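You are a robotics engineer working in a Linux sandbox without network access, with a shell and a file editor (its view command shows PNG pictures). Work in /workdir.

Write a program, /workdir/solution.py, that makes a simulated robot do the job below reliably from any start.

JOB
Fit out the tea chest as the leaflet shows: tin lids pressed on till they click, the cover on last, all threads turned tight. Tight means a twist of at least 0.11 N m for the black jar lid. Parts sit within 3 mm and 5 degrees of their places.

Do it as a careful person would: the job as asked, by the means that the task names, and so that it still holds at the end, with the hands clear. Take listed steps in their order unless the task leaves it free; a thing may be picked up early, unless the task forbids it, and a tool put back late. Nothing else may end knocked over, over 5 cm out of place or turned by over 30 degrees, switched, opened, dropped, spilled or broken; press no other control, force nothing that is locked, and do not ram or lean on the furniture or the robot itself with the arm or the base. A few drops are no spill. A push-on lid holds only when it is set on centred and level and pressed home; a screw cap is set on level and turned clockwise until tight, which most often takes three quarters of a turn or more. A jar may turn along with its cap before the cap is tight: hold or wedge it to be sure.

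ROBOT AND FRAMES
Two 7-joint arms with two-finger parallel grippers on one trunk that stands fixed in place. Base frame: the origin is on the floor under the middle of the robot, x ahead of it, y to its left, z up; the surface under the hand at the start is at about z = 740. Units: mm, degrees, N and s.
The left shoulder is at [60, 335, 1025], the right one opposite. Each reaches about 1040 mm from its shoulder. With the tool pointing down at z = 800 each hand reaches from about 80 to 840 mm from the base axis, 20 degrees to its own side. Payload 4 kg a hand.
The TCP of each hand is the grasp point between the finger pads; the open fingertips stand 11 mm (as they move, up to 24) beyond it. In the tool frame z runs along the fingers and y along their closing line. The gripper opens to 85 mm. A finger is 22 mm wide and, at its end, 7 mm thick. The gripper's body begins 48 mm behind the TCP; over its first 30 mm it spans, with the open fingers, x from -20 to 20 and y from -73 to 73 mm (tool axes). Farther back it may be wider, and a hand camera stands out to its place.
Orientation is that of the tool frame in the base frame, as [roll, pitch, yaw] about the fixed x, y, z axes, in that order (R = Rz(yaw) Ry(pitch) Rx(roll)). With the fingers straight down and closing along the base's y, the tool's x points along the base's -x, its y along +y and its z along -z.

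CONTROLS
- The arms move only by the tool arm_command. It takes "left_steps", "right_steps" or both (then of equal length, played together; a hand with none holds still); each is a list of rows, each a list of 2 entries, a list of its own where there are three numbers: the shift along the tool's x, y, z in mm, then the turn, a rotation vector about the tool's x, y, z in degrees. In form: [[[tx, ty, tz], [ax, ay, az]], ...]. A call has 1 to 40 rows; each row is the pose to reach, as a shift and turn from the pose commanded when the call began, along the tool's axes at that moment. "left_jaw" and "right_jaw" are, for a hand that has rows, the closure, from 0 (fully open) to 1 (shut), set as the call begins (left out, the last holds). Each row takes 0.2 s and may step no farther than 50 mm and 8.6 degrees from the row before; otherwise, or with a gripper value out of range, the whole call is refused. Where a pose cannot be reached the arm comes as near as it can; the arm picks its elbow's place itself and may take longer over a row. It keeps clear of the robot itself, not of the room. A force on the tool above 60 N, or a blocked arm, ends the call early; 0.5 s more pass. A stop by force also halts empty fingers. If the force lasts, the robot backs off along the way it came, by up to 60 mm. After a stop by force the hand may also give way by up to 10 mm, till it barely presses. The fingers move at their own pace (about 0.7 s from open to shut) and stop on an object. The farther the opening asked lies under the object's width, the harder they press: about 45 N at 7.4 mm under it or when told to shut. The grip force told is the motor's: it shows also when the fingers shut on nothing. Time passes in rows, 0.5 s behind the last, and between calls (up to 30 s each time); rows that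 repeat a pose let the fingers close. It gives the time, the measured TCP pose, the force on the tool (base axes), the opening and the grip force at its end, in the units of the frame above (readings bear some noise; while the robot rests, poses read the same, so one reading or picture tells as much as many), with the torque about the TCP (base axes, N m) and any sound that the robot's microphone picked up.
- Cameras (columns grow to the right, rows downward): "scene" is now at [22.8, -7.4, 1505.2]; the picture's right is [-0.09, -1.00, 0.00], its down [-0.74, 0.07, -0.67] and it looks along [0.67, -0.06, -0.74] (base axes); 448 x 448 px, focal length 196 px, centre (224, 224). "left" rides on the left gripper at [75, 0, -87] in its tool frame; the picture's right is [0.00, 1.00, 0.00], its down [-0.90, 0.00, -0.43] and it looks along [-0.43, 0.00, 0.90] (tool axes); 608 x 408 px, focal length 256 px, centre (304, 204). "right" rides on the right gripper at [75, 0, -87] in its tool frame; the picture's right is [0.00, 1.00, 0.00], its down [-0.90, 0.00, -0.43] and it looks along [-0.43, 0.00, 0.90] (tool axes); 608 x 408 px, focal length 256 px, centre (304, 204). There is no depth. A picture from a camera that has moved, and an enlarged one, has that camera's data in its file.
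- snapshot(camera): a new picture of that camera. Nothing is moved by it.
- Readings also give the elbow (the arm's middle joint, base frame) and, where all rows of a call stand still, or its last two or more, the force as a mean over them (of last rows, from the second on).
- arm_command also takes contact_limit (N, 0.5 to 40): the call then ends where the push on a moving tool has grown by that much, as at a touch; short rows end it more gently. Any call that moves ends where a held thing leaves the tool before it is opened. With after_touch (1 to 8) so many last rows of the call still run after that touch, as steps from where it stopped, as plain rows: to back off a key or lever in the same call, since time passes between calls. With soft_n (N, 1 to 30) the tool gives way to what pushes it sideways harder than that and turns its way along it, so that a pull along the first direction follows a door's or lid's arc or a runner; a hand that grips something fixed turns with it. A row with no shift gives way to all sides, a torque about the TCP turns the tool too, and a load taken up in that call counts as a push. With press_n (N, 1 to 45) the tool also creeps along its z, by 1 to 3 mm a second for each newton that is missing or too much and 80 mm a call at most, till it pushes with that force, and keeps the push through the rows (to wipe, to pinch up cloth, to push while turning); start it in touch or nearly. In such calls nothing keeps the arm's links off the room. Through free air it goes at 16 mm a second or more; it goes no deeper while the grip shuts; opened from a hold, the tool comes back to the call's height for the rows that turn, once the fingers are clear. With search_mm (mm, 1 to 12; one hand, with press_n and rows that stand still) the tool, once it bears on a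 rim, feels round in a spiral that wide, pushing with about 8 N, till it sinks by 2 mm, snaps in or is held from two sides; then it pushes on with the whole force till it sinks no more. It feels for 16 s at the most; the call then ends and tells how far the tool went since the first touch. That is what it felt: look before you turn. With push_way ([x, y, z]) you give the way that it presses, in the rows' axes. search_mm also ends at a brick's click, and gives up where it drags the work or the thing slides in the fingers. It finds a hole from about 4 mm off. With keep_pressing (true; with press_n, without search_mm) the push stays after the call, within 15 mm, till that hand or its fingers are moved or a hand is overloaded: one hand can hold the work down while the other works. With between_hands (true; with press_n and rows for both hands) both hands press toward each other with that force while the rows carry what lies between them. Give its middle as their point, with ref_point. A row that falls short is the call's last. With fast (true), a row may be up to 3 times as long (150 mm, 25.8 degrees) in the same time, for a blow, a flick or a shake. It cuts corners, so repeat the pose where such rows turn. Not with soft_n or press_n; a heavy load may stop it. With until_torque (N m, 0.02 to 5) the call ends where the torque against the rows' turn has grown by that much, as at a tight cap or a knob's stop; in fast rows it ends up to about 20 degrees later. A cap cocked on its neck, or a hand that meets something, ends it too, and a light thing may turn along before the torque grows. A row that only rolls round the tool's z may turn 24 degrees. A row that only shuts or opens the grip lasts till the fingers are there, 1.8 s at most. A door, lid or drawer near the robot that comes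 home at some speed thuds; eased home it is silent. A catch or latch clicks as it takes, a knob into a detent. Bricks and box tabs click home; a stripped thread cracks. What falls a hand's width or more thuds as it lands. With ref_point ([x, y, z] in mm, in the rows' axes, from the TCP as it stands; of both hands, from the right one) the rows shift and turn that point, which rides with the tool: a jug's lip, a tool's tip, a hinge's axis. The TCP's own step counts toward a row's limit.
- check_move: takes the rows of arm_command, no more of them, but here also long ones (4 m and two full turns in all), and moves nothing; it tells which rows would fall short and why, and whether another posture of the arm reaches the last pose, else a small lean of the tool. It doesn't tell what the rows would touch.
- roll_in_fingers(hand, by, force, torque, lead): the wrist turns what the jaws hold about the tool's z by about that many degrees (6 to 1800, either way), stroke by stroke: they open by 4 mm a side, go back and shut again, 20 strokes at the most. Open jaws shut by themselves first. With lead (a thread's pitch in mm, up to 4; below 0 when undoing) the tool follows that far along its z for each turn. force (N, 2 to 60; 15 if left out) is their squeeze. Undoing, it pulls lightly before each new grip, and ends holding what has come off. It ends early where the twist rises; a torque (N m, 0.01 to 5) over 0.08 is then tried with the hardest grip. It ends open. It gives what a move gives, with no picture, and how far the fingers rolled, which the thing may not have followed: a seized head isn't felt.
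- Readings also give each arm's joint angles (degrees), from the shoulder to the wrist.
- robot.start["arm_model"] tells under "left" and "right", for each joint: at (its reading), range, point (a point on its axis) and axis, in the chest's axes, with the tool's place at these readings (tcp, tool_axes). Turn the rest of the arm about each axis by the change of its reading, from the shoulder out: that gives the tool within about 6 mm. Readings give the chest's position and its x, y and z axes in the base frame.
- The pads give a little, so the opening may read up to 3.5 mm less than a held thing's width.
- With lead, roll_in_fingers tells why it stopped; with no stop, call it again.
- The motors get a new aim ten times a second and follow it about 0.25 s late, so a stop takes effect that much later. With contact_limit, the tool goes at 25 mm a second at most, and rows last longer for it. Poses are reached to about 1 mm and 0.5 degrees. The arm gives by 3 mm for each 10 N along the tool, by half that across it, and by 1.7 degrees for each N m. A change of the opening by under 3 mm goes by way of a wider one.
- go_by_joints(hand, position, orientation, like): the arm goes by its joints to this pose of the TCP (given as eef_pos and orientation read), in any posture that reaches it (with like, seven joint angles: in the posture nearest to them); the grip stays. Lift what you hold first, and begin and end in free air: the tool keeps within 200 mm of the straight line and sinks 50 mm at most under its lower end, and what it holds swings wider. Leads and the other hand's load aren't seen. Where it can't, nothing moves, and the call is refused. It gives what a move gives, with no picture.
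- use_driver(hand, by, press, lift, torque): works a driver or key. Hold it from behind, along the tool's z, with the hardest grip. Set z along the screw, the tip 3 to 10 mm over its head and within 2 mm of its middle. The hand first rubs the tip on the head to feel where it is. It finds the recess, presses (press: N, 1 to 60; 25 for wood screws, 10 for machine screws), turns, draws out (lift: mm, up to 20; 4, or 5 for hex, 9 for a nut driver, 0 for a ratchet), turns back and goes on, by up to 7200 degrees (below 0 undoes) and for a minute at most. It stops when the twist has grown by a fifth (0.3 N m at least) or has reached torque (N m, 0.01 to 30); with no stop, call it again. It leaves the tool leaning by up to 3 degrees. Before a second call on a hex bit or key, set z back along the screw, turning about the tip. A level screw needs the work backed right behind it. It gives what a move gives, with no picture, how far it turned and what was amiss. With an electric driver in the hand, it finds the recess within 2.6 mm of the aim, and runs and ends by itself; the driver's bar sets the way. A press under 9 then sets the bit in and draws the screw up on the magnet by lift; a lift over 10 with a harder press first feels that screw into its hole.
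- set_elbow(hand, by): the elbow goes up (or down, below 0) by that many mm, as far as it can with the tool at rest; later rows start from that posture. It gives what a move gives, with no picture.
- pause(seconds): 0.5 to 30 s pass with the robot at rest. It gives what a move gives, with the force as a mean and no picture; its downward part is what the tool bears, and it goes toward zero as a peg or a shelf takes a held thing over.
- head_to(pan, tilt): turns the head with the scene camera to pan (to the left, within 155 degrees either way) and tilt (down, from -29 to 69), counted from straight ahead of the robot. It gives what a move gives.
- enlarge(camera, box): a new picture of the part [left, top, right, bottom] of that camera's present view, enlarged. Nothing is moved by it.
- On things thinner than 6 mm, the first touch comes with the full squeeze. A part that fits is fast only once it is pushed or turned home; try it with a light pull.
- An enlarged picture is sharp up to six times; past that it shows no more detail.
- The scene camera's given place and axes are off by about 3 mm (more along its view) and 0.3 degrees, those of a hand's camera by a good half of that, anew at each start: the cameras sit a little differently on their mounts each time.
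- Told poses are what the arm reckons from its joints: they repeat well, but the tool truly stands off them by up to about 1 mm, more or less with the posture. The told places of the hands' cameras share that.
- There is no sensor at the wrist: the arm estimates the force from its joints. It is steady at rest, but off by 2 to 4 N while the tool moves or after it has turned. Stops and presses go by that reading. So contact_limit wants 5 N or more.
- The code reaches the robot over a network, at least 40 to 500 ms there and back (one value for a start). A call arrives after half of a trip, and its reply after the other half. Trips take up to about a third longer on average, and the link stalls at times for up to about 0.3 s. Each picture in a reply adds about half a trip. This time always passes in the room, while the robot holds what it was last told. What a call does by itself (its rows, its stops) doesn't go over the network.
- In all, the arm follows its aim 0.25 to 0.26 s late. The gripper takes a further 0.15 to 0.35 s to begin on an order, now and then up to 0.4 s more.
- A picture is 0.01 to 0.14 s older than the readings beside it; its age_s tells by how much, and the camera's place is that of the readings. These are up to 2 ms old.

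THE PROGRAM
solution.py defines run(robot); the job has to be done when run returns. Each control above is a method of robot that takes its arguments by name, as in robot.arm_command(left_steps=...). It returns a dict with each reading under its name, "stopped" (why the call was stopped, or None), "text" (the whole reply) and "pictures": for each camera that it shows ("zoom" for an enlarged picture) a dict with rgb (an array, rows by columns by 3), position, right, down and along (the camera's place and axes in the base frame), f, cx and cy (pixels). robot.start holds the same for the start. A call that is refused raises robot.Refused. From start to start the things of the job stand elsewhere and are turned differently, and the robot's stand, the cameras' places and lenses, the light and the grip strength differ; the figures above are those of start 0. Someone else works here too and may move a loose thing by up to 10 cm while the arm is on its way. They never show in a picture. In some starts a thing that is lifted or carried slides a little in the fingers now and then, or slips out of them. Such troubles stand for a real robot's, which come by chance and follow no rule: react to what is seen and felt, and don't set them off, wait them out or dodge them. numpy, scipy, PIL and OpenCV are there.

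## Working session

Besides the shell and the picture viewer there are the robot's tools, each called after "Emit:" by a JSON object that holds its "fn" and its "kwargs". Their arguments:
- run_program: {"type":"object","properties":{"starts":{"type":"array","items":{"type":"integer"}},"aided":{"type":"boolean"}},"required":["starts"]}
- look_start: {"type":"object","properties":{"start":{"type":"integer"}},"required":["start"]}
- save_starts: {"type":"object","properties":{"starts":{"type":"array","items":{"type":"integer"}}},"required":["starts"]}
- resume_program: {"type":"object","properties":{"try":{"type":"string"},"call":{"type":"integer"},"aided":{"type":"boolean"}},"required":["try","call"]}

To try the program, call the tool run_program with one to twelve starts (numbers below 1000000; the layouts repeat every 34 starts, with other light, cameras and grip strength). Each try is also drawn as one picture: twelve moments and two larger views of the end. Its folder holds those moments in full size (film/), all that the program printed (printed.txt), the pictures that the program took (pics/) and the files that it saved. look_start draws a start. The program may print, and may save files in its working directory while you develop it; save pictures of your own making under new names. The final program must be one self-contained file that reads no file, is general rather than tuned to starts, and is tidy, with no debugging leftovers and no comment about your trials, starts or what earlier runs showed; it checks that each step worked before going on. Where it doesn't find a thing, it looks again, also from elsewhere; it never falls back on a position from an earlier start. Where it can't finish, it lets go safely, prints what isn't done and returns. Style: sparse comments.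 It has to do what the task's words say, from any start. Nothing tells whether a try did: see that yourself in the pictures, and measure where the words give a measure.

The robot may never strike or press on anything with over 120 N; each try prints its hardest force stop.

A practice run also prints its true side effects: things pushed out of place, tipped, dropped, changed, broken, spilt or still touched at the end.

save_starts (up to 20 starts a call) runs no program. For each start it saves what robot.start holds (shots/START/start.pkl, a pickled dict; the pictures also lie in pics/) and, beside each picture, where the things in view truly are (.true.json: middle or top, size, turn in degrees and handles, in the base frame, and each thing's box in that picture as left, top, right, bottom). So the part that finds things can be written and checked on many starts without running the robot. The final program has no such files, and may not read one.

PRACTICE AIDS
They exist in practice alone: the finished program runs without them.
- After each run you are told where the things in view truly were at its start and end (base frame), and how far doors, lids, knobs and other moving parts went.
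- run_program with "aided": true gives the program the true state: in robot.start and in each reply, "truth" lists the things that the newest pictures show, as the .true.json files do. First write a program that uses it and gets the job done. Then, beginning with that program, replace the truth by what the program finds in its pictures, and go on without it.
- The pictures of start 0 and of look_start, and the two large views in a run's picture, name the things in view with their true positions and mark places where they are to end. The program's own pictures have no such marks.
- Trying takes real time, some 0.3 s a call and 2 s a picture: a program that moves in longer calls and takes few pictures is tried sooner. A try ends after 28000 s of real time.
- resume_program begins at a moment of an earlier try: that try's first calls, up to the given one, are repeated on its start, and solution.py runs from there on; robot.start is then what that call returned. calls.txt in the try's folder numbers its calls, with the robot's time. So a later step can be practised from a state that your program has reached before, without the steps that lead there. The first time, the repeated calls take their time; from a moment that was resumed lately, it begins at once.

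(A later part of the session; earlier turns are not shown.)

```bash
cd /workdir && cat src/f_plan.py src/g_bench.py
```

```text
# ---------------------------------------------------------------- planning

CRUISE = TABLE + 125        # of an empty hand's TCP
CARRY = TABLE + 88          # of a carried thing's underside
MEETING = (500, 0, TABLE + 230)
LEANS = (0, 5, -5, 10, -10, 15, -15, 20, -20, 25, -25, 30, -30, 35, -35, 40, -40, 46, -46, 52, -52)
ROOM, RELEASE = 14, 6       # how much wider than a part the fingers go to take it and to leave it


@dataclass(eq=False)
class Grasp:
    pose: np.ndarray            # of the tool in the part's frame
    width: float
    cost: float = 0


@dataclass
class Plan:
    cost: float = math.inf
    arm: Arm = None
    grasp: Grasp = None
    goal: np.ndarray = None     # where the part is to be left
    room: float = ROOM


def grasps(shape, leans=LEANS):
    """The ways to take a part by its top."""
    low, high = shape.grip
    for angle, side in product(leans, shape.sides):
        beyond = ((high - low) / 2 - 9 * math.sin(math.radians(abs(angle)))) / math.cos(math.radians(angle))
        pose = frame(z=(low + high) / 2) @ tool_pose(side, angle) @ frame(z=beyond - fingertip(shape.width))
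        yield Grasp(pose, shape.width)


def pinches(shape):
    """The ways to take a fallen part from any side: across its body or across its ends."""
    body = shape.blocks[0]
    spans = [(frame(z=body.high / 2, yaw=side), 2 * body.b, 0) for side in shape.sides]
    spans += [(twist([0, 0, shape.height / 2, angle, 0, 0]), shape.height, 10) for angle in (90, -90)]
    shifts = (-48, 48) if body.a > 60 else (0,)
    for (span, width, cost), x, angle, beyond in product(spans, shifts, range(0, 360, 15), (10, 5, 2)):
        if width + ROOM < FULL_OPENING:
            pose = frame(x) @ span @ tool_pose(0, angle) @ frame(z=beyond - fingertip(width))
            yield Grasp(pose, width, cost + 10 - beyond)


def over(tool):
    return raised(tool, max(0, CRUISE - tool[2, 3]))


def aside(tool, way):
    """The pose shifted level toward its camera's side."""
    return frame(*way * unit(tool[:2, 0])) @ tool


class Planner:
    """Chooses grasps that an arm can reach and that keep the hand clear of what stands round."""

    def __init__(self, arms, shape, options=None):
        self.arms, self.shape, self.options = arms, shape, list(options or grasps(shape))

    def coster(self, place, room, bodies, slack=0):
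        near = [body for body in bodies if distance([body], place[:3, 3]) < 260]
        rise = CARRY - self.shape.underside(place)

        def cost(arm, tool, width):
            strain = max(arm.strain(tool, slack), arm.strain(over(raised(tool, rise)), slack))
            if strain == math.inf or apply(tool, hand_skin(width))[:, 2].min() < TABLE + 1:
                return math.inf
            gap = distance(near, apply(tool, hand_skin(width + room))).min()
            return strain + 40 / gap if gap > 0.8 else math.inf
        return cost

    def ranked(self, *places):
        """The grasps that don't lean too far at any of the places, with their costs, the cheapest first."""
        leans = [(max(lean(place @ grasp.pose) for place in places), grasp) for grasp in self.options]
        return sorted(((angle + grasp.cost, grasp) for angle, grasp in leans if angle < 56), key=lambda pair: pair[0])

    def best(self, start, bodies, goal, neighbours, turns, room=ROOM):
        taking, leaving = self.coster(start, room, bodies), self.coster(goal, RELEASE, neighbours)
        best = Plan()
        for (price, grasp), arm in product(self.ranked(start, goal), self.arms):
            if price >= best.cost:
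                break
            first = start @ grasp.pose
            price += taking(arm, first, grasp.width) + arm.effort(first)
            for end in (goal @ frame(yaw=turn) for turn in turns if price < best.cost):
                cost = price + abs(arm.winding(end @ grasp.pose) - arm.winding(first)) / 60
                if cost < best.cost:
                    cost += leaving(arm, end @ grasp.pose, grasp.width)
                if cost < best.cost:
                    best = Plan(cost, arm, grasp, end, room)
        return best

    def relay(self, start, bodies):
        """Plans for one hand to take a fallen part and hold it out, and for the other to take it by its top."""
        taking = self.coster(start, ROOM, bodies)
        firsts = [Plan(price + taking(arm, start @ grasp.pose, grasp.width), arm, grasp)
                  for (price, grasp), arm in product(self.ranked(start), self.arms)]
        for first in sorted((plan for plan in firsts if plan.cost < math.inf), key=lambda plan: plan.cost):
            second = min(self.meetings(first), key=lambda plan: plan.cost, default=Plan())
            if second.cost < math.inf:
                return first, second
        return Plan(), Plan()

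    def meetings(self, first):
        taker = next(arm for arm in self.arms if arm is not first.arm)
        hand = [(first.grasp.pose, gripper(first.grasp.width + ROOM))]
        tools = [frame(*MEETING) @ tool_pose(*angles) for angles in grid(range(0, 360, 30), range(-90, 91, 45))]
        tools = [tool for tool in tools if taker.offer(tool) < math.inf]
        for grasp in grasps(self.shape, (0, 25, -25)):
            gap = distance(hand, apply(grasp.pose, hand_skin(grasp.width + ROOM))).min()
            for tool in tools if gap > 5 else ():
                place = tool @ inv(grasp.pose)
                cost = lean(grasp.pose) + 150 / gap + taker.offer(tool) + first.arm.offer(place @ first.grasp.pose)
                yield Plan(cost, taker, grasp, place)


# ---------------------------------------------------------------- keeping track of the table

class Bench:
    """Knows where the things are, and moves the hands about to see them."""

    def __init__(self, robot):
        self.robot = robot
        self.arms = [Arm(robot, side) for side in ('left', 'right')]
        self.cameras = {arm: HandCamera(arm) for arm in self.arms}
        self.chest, self.parts = kit()
        self.area = None            # the spots where things can stand
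        self.fixtures = []          # the leaflet, and fences that keep the hands off the room
        self.rack = []
        self.head_error = frame()
        self.arm = None             # the arm at work; the other rests
        self.load = None            # the thing in its fingers
        self.width = 0              # of what the fingers hold
        self.held = None            # that thing's pose in the tool frame
        self.seen = None            # the same, as the camera last made it out
        self.origin = None          # where it can be put back
        self.chest_moved = False

    def bodies(self, *left_out):
        things = [t for t in (self.chest, *self.parts) if t.pose is not None and t not in (self.load, *left_out)]
        return [t.body for t in things] + self.fixtures

    def travel(self, arm, goal, opening=None):
        if self.arm not in (None, arm):
            self.park()
        self.arm = arm
        start, skin = over(arm.aim), hand_skin(FULL_OPENING)
        if self.load:
            start, skin = arm.aim, np.r_[skin, apply(self.held, self.load.shape.skin)]
        turn, routes = arm.turn_to(goal), []
        for out, back in ((0, 0), (100, 0), (0, 100), (100, 100), (200, 0), (0, 200), (200, 200)):
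            legs = [(start, 0), (frame(-out) @ start, 0), (frame(-back) @ goal, turn), (goal, 0)]
            poses = sweep(legs[1][0], *legs[2], np.linspace(0, 1, 25)[1:-1])
            gap = distance(self.fixtures, np.array([apply(pose, skin) for pose in poses])).min()
            stretch, bend, roll = np.array([arm.posture(pose) for pose in poses]).T
            awkward = max(0, 280 - stretch.min(), 10 - bend.min(), bend.max() - 114, abs(roll).max() - 178,
                          12 - min(map(arm.swing, poses)))
            routes.append((max(0, 20 - gap) * 3 + awkward + (out + back) / 100, legs))
        if not arm.glide(min(routes, key=lambda route: route[0])[1], opening=opening, dwell=1):
            raise Trouble(f'the {arm.side} arm did not get through')

    def park(self):
        if self.arm:
            self.travel(self.arm, self.arm.rest, FULL_OPENING)
            self.arm.unwind()
        self.arm = None

    def close_views(self):
        for arm, (x, y) in product(self.arms, ((690, 380), (630, 90))):
            self.travel(arm, frame(x, y * arm.sign, 1000) @ tool_pose(180), FULL_OPENING)
            yield self.look()

    def survey(self, closely=False):
        """Find all loose things anew, with the head and, if asked, with the hands as well."""
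        self.park()
        view = panorama(self.robot)
        view.eye += self.head_error[:3, 3]
        surveys = [Survey(view)]
        if self.area is None:
            self.map_table(surveys[0])
        if closely:
            surveys += [Survey(close, self.bodies()) for close in self.close_views()]

        def find(shape, least):
            pose, rating = max((survey.find(shape, self.area) for survey in surveys), key=lambda found: found[1])
            if rating > least:
                note('FOUND', pose[:2, 3].round(), round(heading(pose)), round(rating, 2))
                return pose

        def explain(*things):
            for survey in surveys:
                survey.explain(np.concatenate([apply(t.pose, t.shape.skin) for t in things]))

        loose = sorted((t for t in self.parts if not t.placed), key=lambda t: (t.dropped is not None, t.shape in (CAP, STRAINER)))
        fresh = loose + [self.chest] * (self.chest.pose is None)
        if self.chest.pose is None or self.chest_moved:
            pose = find(CHEST, 0.36)
            if pose is None:
                raise Lost(self.chest)
            if self.chest.pose is None:
                self.chest.pose = pose
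            self.shift(self.chest, pose @ frame(yaw=180 * (pose[:3, 0] @ self.chest.pose[:3, 0] < 0)))
            self.chest_moved = False
        explain(self.chest, *(t for t in self.parts if t.placed))
        for thing in loose:
            thing.pose = None
        for least, thing in product((0.7, 0.36), loose):
            if thing.pose is None:
                thing.pose = find(thing.shape, least)
                if thing.pose is not None:
                    explain(thing)
        for thing in fresh:
            if thing.shape.label and thing.pose is not None:
                thing.reading = LabelReading(thing.shape.label)
                thing.reading.add(view, thing.pose, self.bodies(thing), 0.25)
        return surveys

    def map_table(self, survey):
        area = survey.table_top()
        foot, rating = survey.find(LEAFLET, area)
        if rating < 0.4:
            raise Trouble('the table with the leaflet is not in sight')
        self.area = area & (distance([(foot, [Block(300, 210, 0, 9, x=300)])], SPOTS) > 18)
        low, high = SPOTS[area].min(0) - 110, SPOTS[area].max(0) + 110
        self.fixtures = [(foot @ twist([0, 0, 0, 0, 30, 0]), [Block(30, 216, 0, 305, x=22)]),
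                         (frame(), [Block(2000, 500, 0, 2000, y=y) for y in (low[1] - 500, high[1] + 500)])]

    def look(self, shape=None, pose=None, margin=10):
        if shape is None:
            return self.cameras[self.arm].look()
        return self.cameras[self.arm].look((apply(pose, shape.skin)[:, None] + circle(margin, 0, 4)).reshape(-1, 3))

    def shift(self, thing, pose):
        """Take a new pose for a thing; what is fitted to it goes along."""
        change = pose @ inv(thing.pose)
        for other in [thing] + [t for t in self.parts if t.placed and thing in (self.chest, t.base)]:
            other.pose = change @ other.pose

    def match(self, thing, reach, turn, view=None):
        """Find a thing within reach and turn of its pose; the chest is sought with all it holds."""
        view = view or self.look(thing.shape, thing.pose, reach + 3)
        group = [thing] + [t for t in self.parts if t.placed and thing is self.chest]
        members = [(inv(thing.pose) @ t.pose, t.looks) for t in group]
        load = [(view.tool @ self.held, self.load.shape.blocks)] if self.load else []
        turn *= bool(thing.shape.period or 1 < tilt(thing.pose) < 179)
        return match_level(view, members, thing.pose, reach, turn, self.bodies(*group) + load)

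    def sight(self, thing, reach, turn, view=None):
        found = self.match(thing, reach, turn, view)
        if not found:
            raise Lost(thing)
        self.shift(thing, found.pose)

    def viewpoint(self, thing, eyes=None):
        """The arm and the pose for a look at a thing: at its label if that is sought, and away from earlier eyes."""
        skin, bodies = hand_skin(FULL_OPENING), self.bodies()
        far = 0 if eyes is None else 30
        place = frame(*thing.pose[:2, 3], CRUISE + thing.shape.radius / 3 + far)
        worths = {yaw: thing.reading.worth(tool_pose(yaw - heading(thing.pose))[:3, 0]) if thing.reading else 0
                  for yaw in range(0, 360, 15)}
        options = []
        for arm, yaw, pitch in product(self.arms, worths, LEANS):
            pose = aside(place @ tool_pose(yaw, pitch), 35 + thing.shape.radius / 2)
            novelty = min([200] + [apart(pose @ MOUNT, eye) for eye in eyes or ()])
            cost = arm.strain(pose) + abs(pitch) / 2 + arm.effort(pose) - novelty / 3
            options.append((cost - 40 * worths[yaw] / (max(worths.values()) + 1e-6), arm, pose))
        for cost, arm, pose in sorted(options, key=lambda option: option[0]):
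            if cost < math.inf and distance(bodies, apply(pose, skin)).min() > 15:
                return arm, pose
        raise Trouble(f'the {thing.name} is out of reach')

    def read_label(self, thing):
        """Look round a thing till its label is found, and turn its frame to agree."""
        for reach in (26, 8, 8):
            self.travel(*self.viewpoint(thing), FULL_OPENING)
            view = self.look(thing.shape, thing.pose, reach + 3)
            self.sight(thing, reach, min(20, 25 * reach / thing.shape.radius), view)
            thing.reading.add(view, thing.pose, self.bodies(thing))
            note('LABEL', thing.name, round(wrap(heading(thing.pose) + thing.reading.way)), thing.reading.likely.sum())
            if thing.reading.sure:
                break
        thing.pose, thing.reading = thing.pose @ frame(yaw=thing.reading.way), None

    def traces(self, thing, surveys):
        """The spots where a thing's paint shows that nothing else accounts for, the likeliest first."""
        paint = thing.shape.paint
        alike = [t.body for t in self.parts if t.shape.paint == paint and t.pose is not None and t is not thing]
        apart_from_alike = (distance(alike, SPOTS + [0, 0, 20]) / 45).clip(0, 1) ** 2
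        score = self.area * np.max([s.share(s.maps[paint], 15, 36) + s.share(s.plain[paint], 40, 36) * apart_from_alike
                                    for s in surveys], 0)
        if thing.dropped is not None:
            score /= 1 + norm(SPOTS - thing.dropped, axis=2) / 500
        while score.max() > 0.2:
            spot = SPOTS.reshape(-1, 3)[score.argmax()]
            score[norm(SPOTS - spot, axis=2) < 45 + thing.shape.radius] = 0
            yield spot

    def examine(self, thing, spot):
        """Look for a thing round a spot from three sides, however it may lie. Returns whether it is there."""
        shape, bodies, surveys, views = thing.shape, self.bodies(thing), [], []
        middles, thing.reading = [frame(*spot[:2], TABLE + 35)], None
        while middles and len(views) < 3:
            thing.pose = frame(*middles[0][:3, 3] - shape.middle)
            self.travel(*self.viewpoint(thing, [view.pose for view in views]), FULL_OPENING)
            surveys.append(Survey(self.look(), bodies))
            middles = tumbled(surveys, shape, middles[0][:3, 3], bodies)
            views += [self.look(shape, middle @ frame(*-shape.middle), 25) for middle in middles[:1]]
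        found = match_fallen(views, shape, middles, bodies)
        note('EXAMINED', thing.name, spot[:2].round(), len(middles), round(found.share, 2), found.count, found.pose is not None and (apply(found.pose, [0, 0, shape.height / 2]).round(1), round(tilt(found.pose))))
        thing.pose = rested(shape, found.pose) if found else None
        if found and shape.label:
            thing.reading = LabelReading(shape.label)
        return bool(found)

    def free_spot(self, thing):
        """A pose on the bare table that both hands reach with ease."""
        spots = SPOTS[ndimage.binary_erosion(self.area, iterations=int(thing.shape.radius / 6) + 1)][::5]
        room = distance(self.bodies(thing) + self.rack, spots + [0, 0, 5]) - thing.shape.radius
        cost = norm(spots[:, :2] - [500, thing.pose[1, 3].clip(-120, 120)], axis=1) + 20 * (65 - room).clip(0)
        return frame(*spots[cost.argmin()])
```

```bash
cd /workdir && cat src/h_job.py; cat dev.py; cat build.sh
```

```text
# ---------------------------------------------------------------- the job

ATTEMPTS = 8


def note(*words):
    pass


class Job(Bench):
    def find_chest(self):
        """Fix the chest with a hand camera, and put the head's error right for the other things."""
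        rough = self.chest.pose
        self.read_label(self.chest)
        self.head_error = frame(*(self.chest.pose - rough)[:2, 3])
        for thing in self.parts:
            if thing.pose is not None:
                thing.pose = self.head_error @ thing.pose

    def neighbours(self, thing):
        beside = [t for t in self.parts if t.placed and t not in (thing, thing.base) and not t.shape.foot]
        return [t.body for t in beside] + self.fixtures

    def bring(self, thing):
        """Take a thing to its place, by way of a nearer spot where no one grasp serves."""
        shape, planner = thing.shape, Planner(self.arms, thing.shape)
        turns = [0] if shape.label else range(0, 360, shape.period or 15)
        for _ in range(3):
            if thing.stands:
                break
            self.stand_up(thing)
            if not self.examine(thing, thing.pose[:3, 3]):
                raise Lost(thing)
        if thing.reading:
            self.read_label(thing)
        plan = planner.best(thing.pose, self.bodies(thing), thing.home, self.neighbours(thing), turns)
        if plan.cost > (200 if shape.foot else 45):
            detour = self.plan_aside(thing, planner)
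            if detour.cost + 25 < plan.cost:
                note('DETOUR', thing.name, round(plan.cost, 1), round(detour.cost, 1), detour.goal[:2, 3])
                self.pick(thing, detour)
                self.set_down(detour.goal)
                plan = planner.best(thing.pose, self.bodies(thing), thing.home, self.neighbours(thing), turns)
        self.pick(thing, plan)
        self.insert(thing, inv(thing.home) @ plan.goal)

    def plan_aside(self, thing, planner):
        bodies = self.bodies(thing) + self.rack
        return planner.best(thing.pose, self.bodies(thing), self.free_spot(thing), bodies, range(0, 360, 30))

    def stand_up(self, thing):
        """Stand a fallen thing on a free spot, from hand to hand if one alone cannot turn it so far."""
        shape = thing.shape
        planner = Planner(self.arms, shape, [*grasps(shape), *pinches(shape)])
        plan = self.plan_aside(thing, planner)
        first, second = planner.relay(thing.pose, self.bodies(thing))
        note('STANDUP', thing.name, round(plan.cost, 1), round(first.cost, 1), round(second.cost, 1))
        if plan.cost < first.cost + 70:
            self.pick(thing, plan)
            self.set_down(plan.goal)
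        else:
            self.pick(thing, first)
            self.hand_over(thing, second)
            self.set_down(self.origin)

    def hand_over(self, thing, plan):
        giver, taker = self.arm, plan.arm
        self.travel(giver, giver.ready)
        giver.swing_to(plan.goal @ inv(self.held))
        self.check_load()
        thing.pose = giver.pose @ self.held
        tool = thing.pose @ plan.grasp.pose
        onward = self.plan_aside(thing, Planner([taker], thing.shape, [plan.grasp]))
        if not onward.arm or distance([(giver.pose, gripper(self.width))], apply(tool, hand_skin(plan.grasp.width))).min() < 2:
            raise Trouble(f'the {thing.name} has slid too far')
        try:
            taker.swing_to(tool @ frame(z=-BACK))
            taker.move(tool @ frame(z=-50), opening=plan.grasp.width + ROOM, dwell=3)
            taker.move(tool, step=5, contact_limit=10)
            taker.jaws(plan.grasp.width - 10)
            if not taker.holds(plan.grasp.width):
                raise Trouble(f'the {thing.name} did not go from hand to hand')
            self.arm, self.width, self.origin = taker, plan.grasp.width, onward.goal
            self.held = self.seen = inv(plan.grasp.pose)
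        finally:
            idle = giver if self.arm is taker else taker
            idle.jaws(idle.opening + ROOM)
            idle.reach_for(idle.aim @ frame(z=-BACK), step=20)
            idle.swing_to(idle.rest)
        self.check_load()

    def grip(self, thing, plan):
        if not plan.arm:
            raise Trouble(f'no grasp serves for the {thing.name}')
        arm, grasp, self.width = plan.arm, plan.grasp.pose, plan.grasp.width
        note('PLAN', thing.name, round(plan.cost, 1), arm.side, round(lean(thing.pose @ grasp)))
        self.travel(arm, over(raised(thing.pose @ grasp, 45)), self.width + plan.room)
        self.sight(thing, 16, 12 if thing.shape is COVER else 5)
        tool = thing.pose @ grasp
        drop = max(25, TABLE + 95 - tool[2, 3])
        arm.move(raised(tool, drop))
        if arm.lower(drop, 8, 5):
            raise Trouble(f'the fingers met something over the {thing.name}')
        self.sight(thing, 5, 3)
        if norm((thing.pose @ grasp - arm.pose)[:3, 3]) > 1.2:
            arm.settle(thing.pose @ grasp)
        arm.jaws(self.width - 10)
        self.check_grip(thing)
        view = self.look(thing.shape, thing.pose)
        self.sight(thing, 3, 2 if thing.stands else 6, view)
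        return view

    def pick(self, thing, plan):
        view = self.grip(thing, plan)
        self.load, self.held, self.origin = thing, inv(view.tool) @ thing.pose, thing.pose
        self.seen = self.match_load(view, self.held).pose if thing.stands else self.held
        if thing.stands and thing.pose[2, 3] > TABLE + 1:
            self.rack.append((thing.pose, [Block(60, 25, -thing.shape.foot, 8)]))
        self.lift()
        self.check_load()

    def lift(self):
        rise = CARRY - self.load.shape.underside(self.arm.aim @ self.held)
        self.arm.move(raised(self.arm.aim, max(0, rise)), step=15)

    def check_grip(self, thing):
        if not self.arm.holds(self.width):
            raise Trouble(f'the {thing.name} is not in the fingers')

    def match_load(self, view, seen):
        """Find the load in the fingers, given its last seen pose in the tool frame."""
        model, pivot = partial(edge_model, self.load.shape), view.tool @ frame(z=16)
        search, doubt = np.array([[6, 0, 6, 0, 6, 0], [3, .3, 2, .2, 4, .5]])
        found = Match(view.tool @ seen)
        for pitch in (0, 12, -12, 24, -24):
            if found.share < 0.8:
                start = pivot @ twist([0, 0, 0, 0, pitch, 0]) @ frame(z=-16) @ seen
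                other = align([view], model, start, pivot, search, doubt, self.bodies())
                found = other if other.share > found.share + 0.08 else found
        return replace(found, pose=inv(view.tool) @ found.pose)

    def check_load(self):
        """See that the thing is still held, and whether it has slid in the fingers."""
        thing = self.load
        self.check_grip(thing)
        found = self.match_load(self.look(thing.shape, self.arm.pose @ self.held), self.seen)
        if not found:
            raise Trouble(f'the {thing.name} sits askew in the fingers')
        slide = found.pose @ inv(self.seen)
        if (abs(untwist(frame(z=-16) @ slide @ frame(z=16))) > [0.8, 1, 1.2, 2, 1.5, 2]).any():
            note('SLID', thing.name, untwist(frame(z=-16) @ slide @ frame(z=16)).round(1))
            self.held, self.seen = slide @ self.held, found.pose

    def let_go(self):
        self.load = None
        self.arm.jaws(self.width + RELEASE)
        self.withdraw()

    def withdraw(self):
        self.arm.move(raised(self.arm.aim, 30), step=12)
        self.arm.move(raised(self.arm.aim, 35), opening=FULL_OPENING, dwell=2)

    def set_down(self, place):
        """Lower the load till it rests, which is about where it has the given pose."""
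        arm, thing = self.arm, self.load
        self.travel(arm, raised(place, CARRY - TABLE) @ inv(self.held))
        self.check_load()
        arm.move(raised(place, 70) @ inv(self.held))
        arm.lower(78, 7)
        self.check_grip(thing)
        thing.pose = place
        self.let_go()

    def line_up(self, thing, turn):
        """Bring the load just over its seat, by sight."""
        arm, base = self.arm, thing.base
        seated = thing.home @ turn @ inv(self.held)
        cost = Planner(self.arms, thing.shape).coster(thing.home, 0, self.neighbours(thing), slack=6)
        if cost(arm, seated, self.width) == math.inf:
            raise Trouble(f'the {thing.name} has slid too far')
        self.travel(arm, aside(raised(seated, CARRY - thing.home[2, 3]), 0 if base is self.chest else -38))
        self.check_load()
        self.sight(self.chest, 10, 4, self.look())
        if base is self.chest:
            arm.move(raised(thing.home @ turn, thing.entry + 10) @ inv(self.held), step=15, dwell=1)
            self.sight(base, 1.5, 1, self.look())
        else:
            self.sight(base, 4, 4)

    def insert(self, thing, turn):
        arm = self.arm
        for nudge in ((0, 0), (0, 0), (0.8, 0.8), (-0.8, -0.8)):
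            self.line_up(thing, turn)
            start = raised(thing.home @ frame(*nudge) @ turn, thing.entry + 4)
            if thing.base is not self.chest:
                arm.glide([(raised(start, up) @ inv(self.held), 0) for up in (10, 5)], step=15, dwell=1)
            arm.settle(start @ inv(self.held))
            arm.sounds = ''
            touched = arm.lower(thing.entry + 10 - thing.play, 8, 3)
            if thing.fixing == 'push' or not (touched or arm.heard_snap):
                self.check_load()
            self.check_grip(thing)
            reached = arm.pose @ self.held
            note('LOWERED', thing.name, np.round(untwist(inv(thing.home @ turn) @ reached), 1))
            if (reached - thing.home)[2, 3] < thing.play + 2.5 and tilt(reached) < 4:
                break
            self.lift()
            self.check_load()
        else:
            raise Trouble(f'the {thing.name} does not go in')
        thing.pose, thing.placed = frame(*reached[:2, 3], thing.home[2, 3], heading(reached)), True
        thing.fast = not thing.fixing or arm.heard_snap
        if thing.fast and thing.shape.radius < PITCH / 2:
            self.centre(thing)
        self.let_go()

    def centre(self, thing):
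        """Slide a held part, and the tin or jar that it is fixed on, to the middle of its cell."""
        turn = wrap(heading(thing.ideal) - heading(thing.pose), thing.shape.period) if thing.shape.period else 0
        goal = frame(*thing.ideal[:3, 3], heading(thing.pose) + turn)
        if apart(goal, thing.pose) > 0.5 or abs(turn) > 1:
            self.arm.move(goal @ inv(thing.pose) @ self.arm.aim)
            thing.pose = goal
        if thing.fixing:
            thing.base.pose = frame(*thing.base.home[:3, 3], heading(thing.base.pose))

    def press(self, thing):
        """Press on a lid till it snaps, or on a divider till it is flush."""
        arm, top = self.arm, thing.shape.height
        opening = min(20, thing.shape.width - 8)
        tool = rigid(arm.aim[:3, :3], apply(thing.home, [0, 0, top])) @ frame(z=-fingertip(opening))
        tool = raised(tool, 11 * math.sin(math.radians(lean(tool))))
        arm.sounds = ''
        arm.move(raised(tool, 40), opening=opening, dwell=3)
        for force in (8, 20, 35):
            arm.move(raised(tool, thing.play + 8), step=12)
            arm.lower(thing.play + 14 + force / 3, force, 3)
            note('PRESSED', thing.name, round((arm.pose - tool)[2, 3], 1))
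            thing.fast = arm.heard_snap if thing.fixing == 'snap' else (arm.pose - tool)[2, 3] < 2
            if thing.fast:
                break
        self.withdraw()
        if not thing.fast:
            raise Trouble(f'the {thing.name} does not go home')

    def screw(self, cap):
        """Turn the cap tight, with the square jar wedged in its cell, and set the jar straight again."""
        around = self.neighbours(cap)
        self.grip(cap, Planner(self.arms, CAP, grasps(CAP, [0])).best(cap.pose, around, cap.pose, around, [-90], 8))
        checkpoint(self, 'screw')
        arm, rolled = self.arm, 0
        for _ in range(3):
            arm.reply = self.robot.roll_in_fingers(hand=arm.side, by=540, torque=0.16, lead=3)
            arm.aim = arm.pose
            rolled += arm.reply['fingers rolled']
            cap.fast = rolled > 270 and 'torque asked' in str(arm.reply['stopped'])
            if cap.fast:
                break
        else:
            raise Trouble(f'the {cap.name} does not come tight')
        arm.jaws(CAP.width - 10)
        for turn in (4, -7):
            arm.play([arm.aim @ frame(yaw=turn * share) for share in np.linspace(0.2, 1, 5)])
            note('TORQUE', arm.read('torque'))
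        cap.pose = frame(*arm.pose[:2, 3], cap.home[2, 3])
        self.centre(cap)
        self.let_go()

    def confirm(self, thing):
        """See that a thing is in its place. Returns whether it sits true."""
        if thing.shape is not COVER:
            self.sight(self.chest, 8, 8 if thing.shape is CAP else 3)
        if thing.fixing == 'snap' and thing.fast:
            thing.pose = thing.home
        else:
            self.sight(thing, 4, 6 if thing.shape is JAR else 3)
        note('RESULT', thing.name, np.round(untwist(inv(thing.ideal) @ thing.pose), 1))
        turn = wrap(heading(thing.ideal) - heading(thing.pose), thing.shape.period or 1)
        return apart(thing.pose, thing.ideal) < 1.7 and abs(turn) < 3

    def straighten(self, thing):
        """Take hold of a part that stands loose in its cell, and set it in the middle."""
        around = self.neighbours(thing)
        plan = Planner(self.arms, thing.shape).best(thing.pose, around, thing.pose, around, [0], 8)
        if plan.arm and not thing.fixing and thing.shape.radius < PITCH * 0.6:
            note('STRAIGHTEN', thing.name)
            self.grip(thing, plan)
            self.sight(self.chest, 2, 1, self.look())
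            self.centre(thing)
            self.let_go()

    def recover(self):
        """Put back what is in the fingers and get the hand clear."""
        arm, thing = self.arm, self.load
        if thing and arm.holds(self.width):
            thing.dropped = self.origin[:3, 3]
            self.lift()
            self.set_down(self.origin)
        elif arm:
            if thing:
                thing.dropped, self.load = arm.pose[:3, 3], None
            arm.jaws(arm.opening + 10)
            arm.reach_for(over(arm.aim), step=15)

    def at_home(self, thing):
        """Whether a thing has fallen into its place. One with a label still has to come out again."""
        thing.pose, thing.placed, thing.reading = thing.home, True, None
        self.travel(*self.viewpoint(thing), FULL_OPENING)
        found = self.match(thing, 4, 6)
        thing.pose = found.pose if found.share > 0.65 else None
        thing.placed = thing.pose is not None and not thing.shape.label
        thing.fast = thing.placed and thing.fixing != 'screw'
        return thing.pose is not None

    def track_down(self, thing, surveys):
        spots = [] if thing.pose is None else [thing.pose[:3, 3]]
        spots += [*islice(self.traces(thing, surveys), 4), thing.home[:3, 3]]
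        if thing.dropped is not None:
            spots.insert(2, thing.dropped)
            if thing.shape.loops and norm((thing.dropped - thing.home[:3, 3])[:2]) < 60 and self.at_home(thing):
                return
        for k, spot in enumerate(spots):
            if all(norm((spot - other)[:2]) > 35 for other in spots[:k]) and self.examine(thing, spot):
                return
        raise Lost(thing)

    def locate(self, thing, attempt):
        """Find a thing again: standing on the table, in its place, or wherever it may have fallen."""
        surveys = self.survey(closely=attempt > 2 and thing.pose is None)
        if self.chest.reading:
            self.find_chest()
        if thing.placed:
            self.travel(*self.viewpoint(thing), FULL_OPENING)
            self.confirm(thing)
        elif thing.pose is None or thing.dropped is not None or attempt > 1:
            self.track_down(thing, surveys)

    def fit(self, thing):
        for attempt in range(ATTEMPTS):
            try:
                if attempt:
                    self.recover()
                    checkpoint(self, f'{thing.name} {attempt}')
                if attempt or thing.pose is None:
                    self.locate(thing, attempt)
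                if not thing.placed:
                    self.bring(thing)
                if thing.fixing == 'screw' and not thing.fast:
                    thing.pose[2, 3] = thing.home[2, 3] + thing.play
                    self.screw(thing)
                elif thing.fixing and not thing.fast:
                    self.press(thing)
                if not self.confirm(thing):
                    self.straighten(thing)
                    self.confirm(thing)
                return
            except Lost as lost:
                last = lost
                if lost.thing is thing:
                    thing.pose, thing.placed, thing.fast = None, False, False
                self.chest_moved = lost.thing is self.chest
            except (Trouble, self.robot.Refused) as trouble:
                last = trouble
        raise Trouble(last)

    def run(self):
        try:
            for self.arm in self.arms:
                self.park()
            self.steps()
        except (Trouble, self.robot.Refused) as trouble:
            print(f'Stopped: {trouble}. Not done:', ', '.join(t.name for t in self.parts if not t.fast))
            for step in (self.recover, self.park):
                with suppress(Trouble, self.robot.Refused):
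                    step()

    def steps(self):
        for thing in self.parts:
            if not thing.placed:
                checkpoint(self, thing.name)
                self.fit(thing)
        self.park()


def run(robot):
    Job(robot).run()


# ================= development wrapper (not part of the final program)
import pickle as _pk, time as _time, traceback as _tb
np.set_printoptions(suppress=True)
_LOG = open('log.txt', 'w'); _FITS = []; _PICS = []; _CALLS = []; _ST = dict(n=0, truth={}, pic=-1, job=None)
def note(*w): print(*w, file=_LOG, flush=True)
def _r(v, n=1): return np.round(np.array(v, float), n).tolist()
class _Robot:
    def __init__(s, r): s.r = r; s.start = r.start; s.Refused = r.Refused; s.tr(r.start)
    def tr(s, rep):
        for t in rep.get('truth') or []:
            n = t['name']
            if n == 'short divider':
                old = [k for k in _ST['truth'] if k.startswith(n)]
                d = {k: norm(np.subtract(_ST['truth'][k]['centre'], t['centre'])) for k in old}
                n = min(d, key=d.get) if d and (len(d) == 2 or min(d.values()) < 10) else n + str(len(old))
            _ST['truth'][n] = t
    def __getattr__(s, name):
        def call(**kw):
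            _ST['n'] += 1
            try: rep = getattr(s.r, name)(**kw)
            except s.r.Refused as e:
                note('REFUSED', name, str(e)[:200]); _CALLS.append((name, kw, str(e))); raise
            s.tr(rep)
            pics = {}
            for k, p in rep.get('pictures', {}).items():
                _ST['pic'] += 1; p['idx'] = _ST['pic']; pics[k] = {a: b for a, b in p.items() if a != 'rgb'}
                _PICS.append(dict(pics[k], cam=kw.get('camera'), call=_ST['n'], truth=rep.get('truth')))
            _CALLS.append((name, kw, dict(rep, pictures=pics)))
            h = kw.get('hand') or ('left' if 'left_steps' in kw else 'right' if 'right_steps' in kw else None)
            if h and 'clock' in rep:
                extra = [l[:230] for l in rep['text'].split('\n') if not l.startswith(('clock', 'left_', 'right_', 'chest ', 'head pan')) and 'joints allow' not in l]
                extra = ['TOUCH' if 'changed by as much' in l else l for l in extra]
                o = {k.replace(h + '_', ''): (round(v, 2) if isinstance(v, float) else v) for k, v in kw.items() if 'steps' not in k and k != 'hand'}
                note(f"  #{_ST['n']} t{rep['clock']} {h[0]}", '' if name == 'arm_command' else name, len(kw.get(h + '_steps', [])), o or '', rep[h + '_eef_pos'], 'F', rep[h + '_force'], 'w', rep[h + '_width'], rep[h + '_finger_force'], 'q', [int(a) for a in rep[h + '_joint angles']][2:], *extra)
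            return rep
        return call
_vi = View.__init__
def _view_init(self, picture, *a, **k):
    _vi(self, picture, *a, **k); self.idx = picture.get('idx', -1)
View.__init__ = _view_init
_em = edge_model
def edge_model(shape, eye):
    _ST['shape'] = _ST['shape'] or shape; return _em(shape, eye)
_gm = group_model
def group_model(members, eye):
    _ST['members'] = [(p, _name(s), bool(s.hull)) for p, s in members]; return _gm(members, eye)
def _name(s):
    j = _ST['job']; return next(t.name for t in (j.chest, *j.parts) if t.shape.blocks is s.blocks)
_al = align
def align(views, model, pose, pivot, search, doubt, bodies=(), **k):
    view = views[0]
    _ST['shape'] = _ST['members'] = None; t = _time.process_time()
    m = _al(views, model, pose, pivot, search, doubt, bodies, **k)
    j = _ST['job']; name = 'fingers'
    if _ST['shape'] is not None: name = _name(_ST['shape'])
    d = untwist(inv(pivot) @ m.pose @ inv(pose) @ pivot)
    if _ST.get('quiet'): return m
    note(f'    fit{len(_FITS)} p{view.idx} {name}{" HELD" if doubt[4] else ""} d', _r(d, 2), 'at', _r(m.pose[:3, 3]), round(heading(m.pose), 1), f'share {m.share:.2f} n {m.count}', '' if m else 'BAD', f'{_time.process_time()-t:.1f}s')
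    bl = lambda B: [(p, [vars(b) for b in bs]) for p, bs in B]
    _FITS.append(dict(idx=view.idx, name=name, members=_ST['members'], call=_ST['n'], cam=view.pose, tool=view.tool, hand=bl(view.hand), pose=pose, pivot=pivot, search=search, doubt=doubt, bodies=bl(bodies), out=m.pose, share=m.share, count=m.count))
    return m
_mf = match_fallen
def match_fallen(views, shape, middles, bodies):
    _ST['quiet'] = 1; m = _mf(views, shape, middles, bodies); _ST['quiet'] = 0
    if m.pose is not None: align(views[:1], partial(group_model, [(frame(), shape)]), m.pose, frame(), np.zeros(6), np.zeros(6), bodies)
    return m
_ji = Job.__init__
def _job_init(self, robot):
    _ST['job'] = self; _ji(self, robot)
Job.__init__ = _job_init
_ti = Trouble.__init__
def _tr_init(self, *a):
    note('TROUBLE', *a); _ti(self, *a); _ST['troubles'] = _ST.get('troubles', 0) + 1
    if _ST['troubles'] > _ST.get('limit', 99): raise RuntimeError('too many troubles')
Trouble.__init__ = _tr_init
_CP = {}
def checkpoint(job, tag):
    import copy
    note('CHECKPOINT', tag, 'call', _ST['n'])
    bl = lambda B: [(p, [vars(b) for b in bs]) for p, bs in B]
    _CP[tag] = copy.deepcopy(dict(n=_ST['n'], things=[(t.pose, t.placed, t.reading and t.reading.votes, t.dropped) for t in (job.chest, *job.parts)], area=job.area, fixtures=bl(job.fixtures), rack=bl(job.rack), head_error=job.head_error,
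        arm=job.arm and job.arm.side, load=job.load and job.load.name, held=job.held, aims=[a.aim for a in job.arms], cams=[(c.offset, c.mount, c.trust) for c in job.cameras.values()], replies=[{k: v for k, v in a.reply.items() if k != 'pictures'} for a in job.arms]))
def _restore(robot, folder, tag):
    d = _pk.load(open(f'/workdir/runs/{folder}/dev.pkl', 'rb')); c = d['cp'][tag]
    robot.start = _ST['start'] = d['start']; job = Job(robot); _ST['n'] = c['n']
    for t, (t.pose, t.placed, v, t.dropped) in ((t, (*x, None)[:4]) for t, x in zip((job.chest, *job.parts), c['things'])):
        t.fast = t.placed
        if v is not None: t.reading = LabelReading(t.shape.label); t.reading.votes = v
    lb = lambda B: [(p, [Block(**b) for b in bs]) for p, bs in B]
    job.area, job.fixtures, job.rack, job.head_error, job.held = c['area'], lb(c['fixtures']), lb(c['rack']), c['head_error'], c['held']
    job.arm = next((a for a in job.arms if a.side == c['arm']), None); job.load = next((t for t in job.parts if t.name == c['load']), None)
    for a, aim, rep, cam in zip(job.arms, c['aims'], c['replies'], c['cams']):
        a.aim, a.reply = aim, rep; k = job.cameras[a]; k.offset, k.mount, k.trust = cam
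    job.by = {t.name: t for t in job.parts}
    return job
_run = run
def run(robot):
    try: _run(_Robot(robot))
    except Exception: note(_tb.format_exc()); print(_tb.format_exc()[-200:])
    finally: _pk.dump(dict(fits=_FITS, pics=_PICS, calls=_CALLS, start=_ST.get('start', robot.start), cp=_CP), open('dev.pkl', 'wb'))
#!/bin/sh
cd /workdir; cat src/*.py > core.py; cat core.py "$@" > solution.py; python3 -m py_compile solution.py && wc -l core.py
```

```bash
cd /workdir && cat tmp/lim.py tmp/sum.sh tmp/lg.sh tmp/ed.py; ./build.sh dev.py
```

```text
_ST['limit']=4
#!/bin/sh
# sum.sh pattern runs...
p=$1; shift
for r in "$@"; do echo "== $r"; grep -E "$p" $r/log.txt | sed 's/, /,/g; s/-0\.0\([],]\)/0\1/g; s/\b0\.0\([],]\)/0\1/g; s/ [0-9]\.[0-9]s$//; s/^ *//; s/  */ /g; s/contact_limit/cl/; s/q \[[-0-9,]*\]//' | cut -c1-${W:-150}; done
#!/bin/sh
# lg.sh run from-regex to-regex
sed -n "/$2/,/$3/p" runs/$1/log.txt | sed 's/, /,/g; s/-0\.0\([],]\)/0\1/g; s/\b0\.0\([],]\)/0\1/g; s/ 0\.[0-9]s$//; s/^ *//; s/contact_limit/cl/' | cut -c1-${4:-400}
def sub(f,a,b):
    f='/workdir/'+(f if '.' in f else __import__('glob').glob('/workdir/src/'+f+'_*')[0][9:])
    s=open(f).read(); assert s.count(a)==1,(f,a,s.count(a)); open(f,'w').write(s.replace(a,b))
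def span(f,a,z,b):
    """replace from a up to (not including) z"""
    f='/workdir/'+(f if '.' in f else __import__('glob').glob('/workdir/src/'+f+'_*')[0][9:])
    s=open(f).read(); assert s.count(a)==1,(f,a,s.count(a)); i=s.index(a); j=s.index(z,i+1) if z else len(s); open(f,'w').write(s[:i]+b+s[j:])
1805 core.py
```

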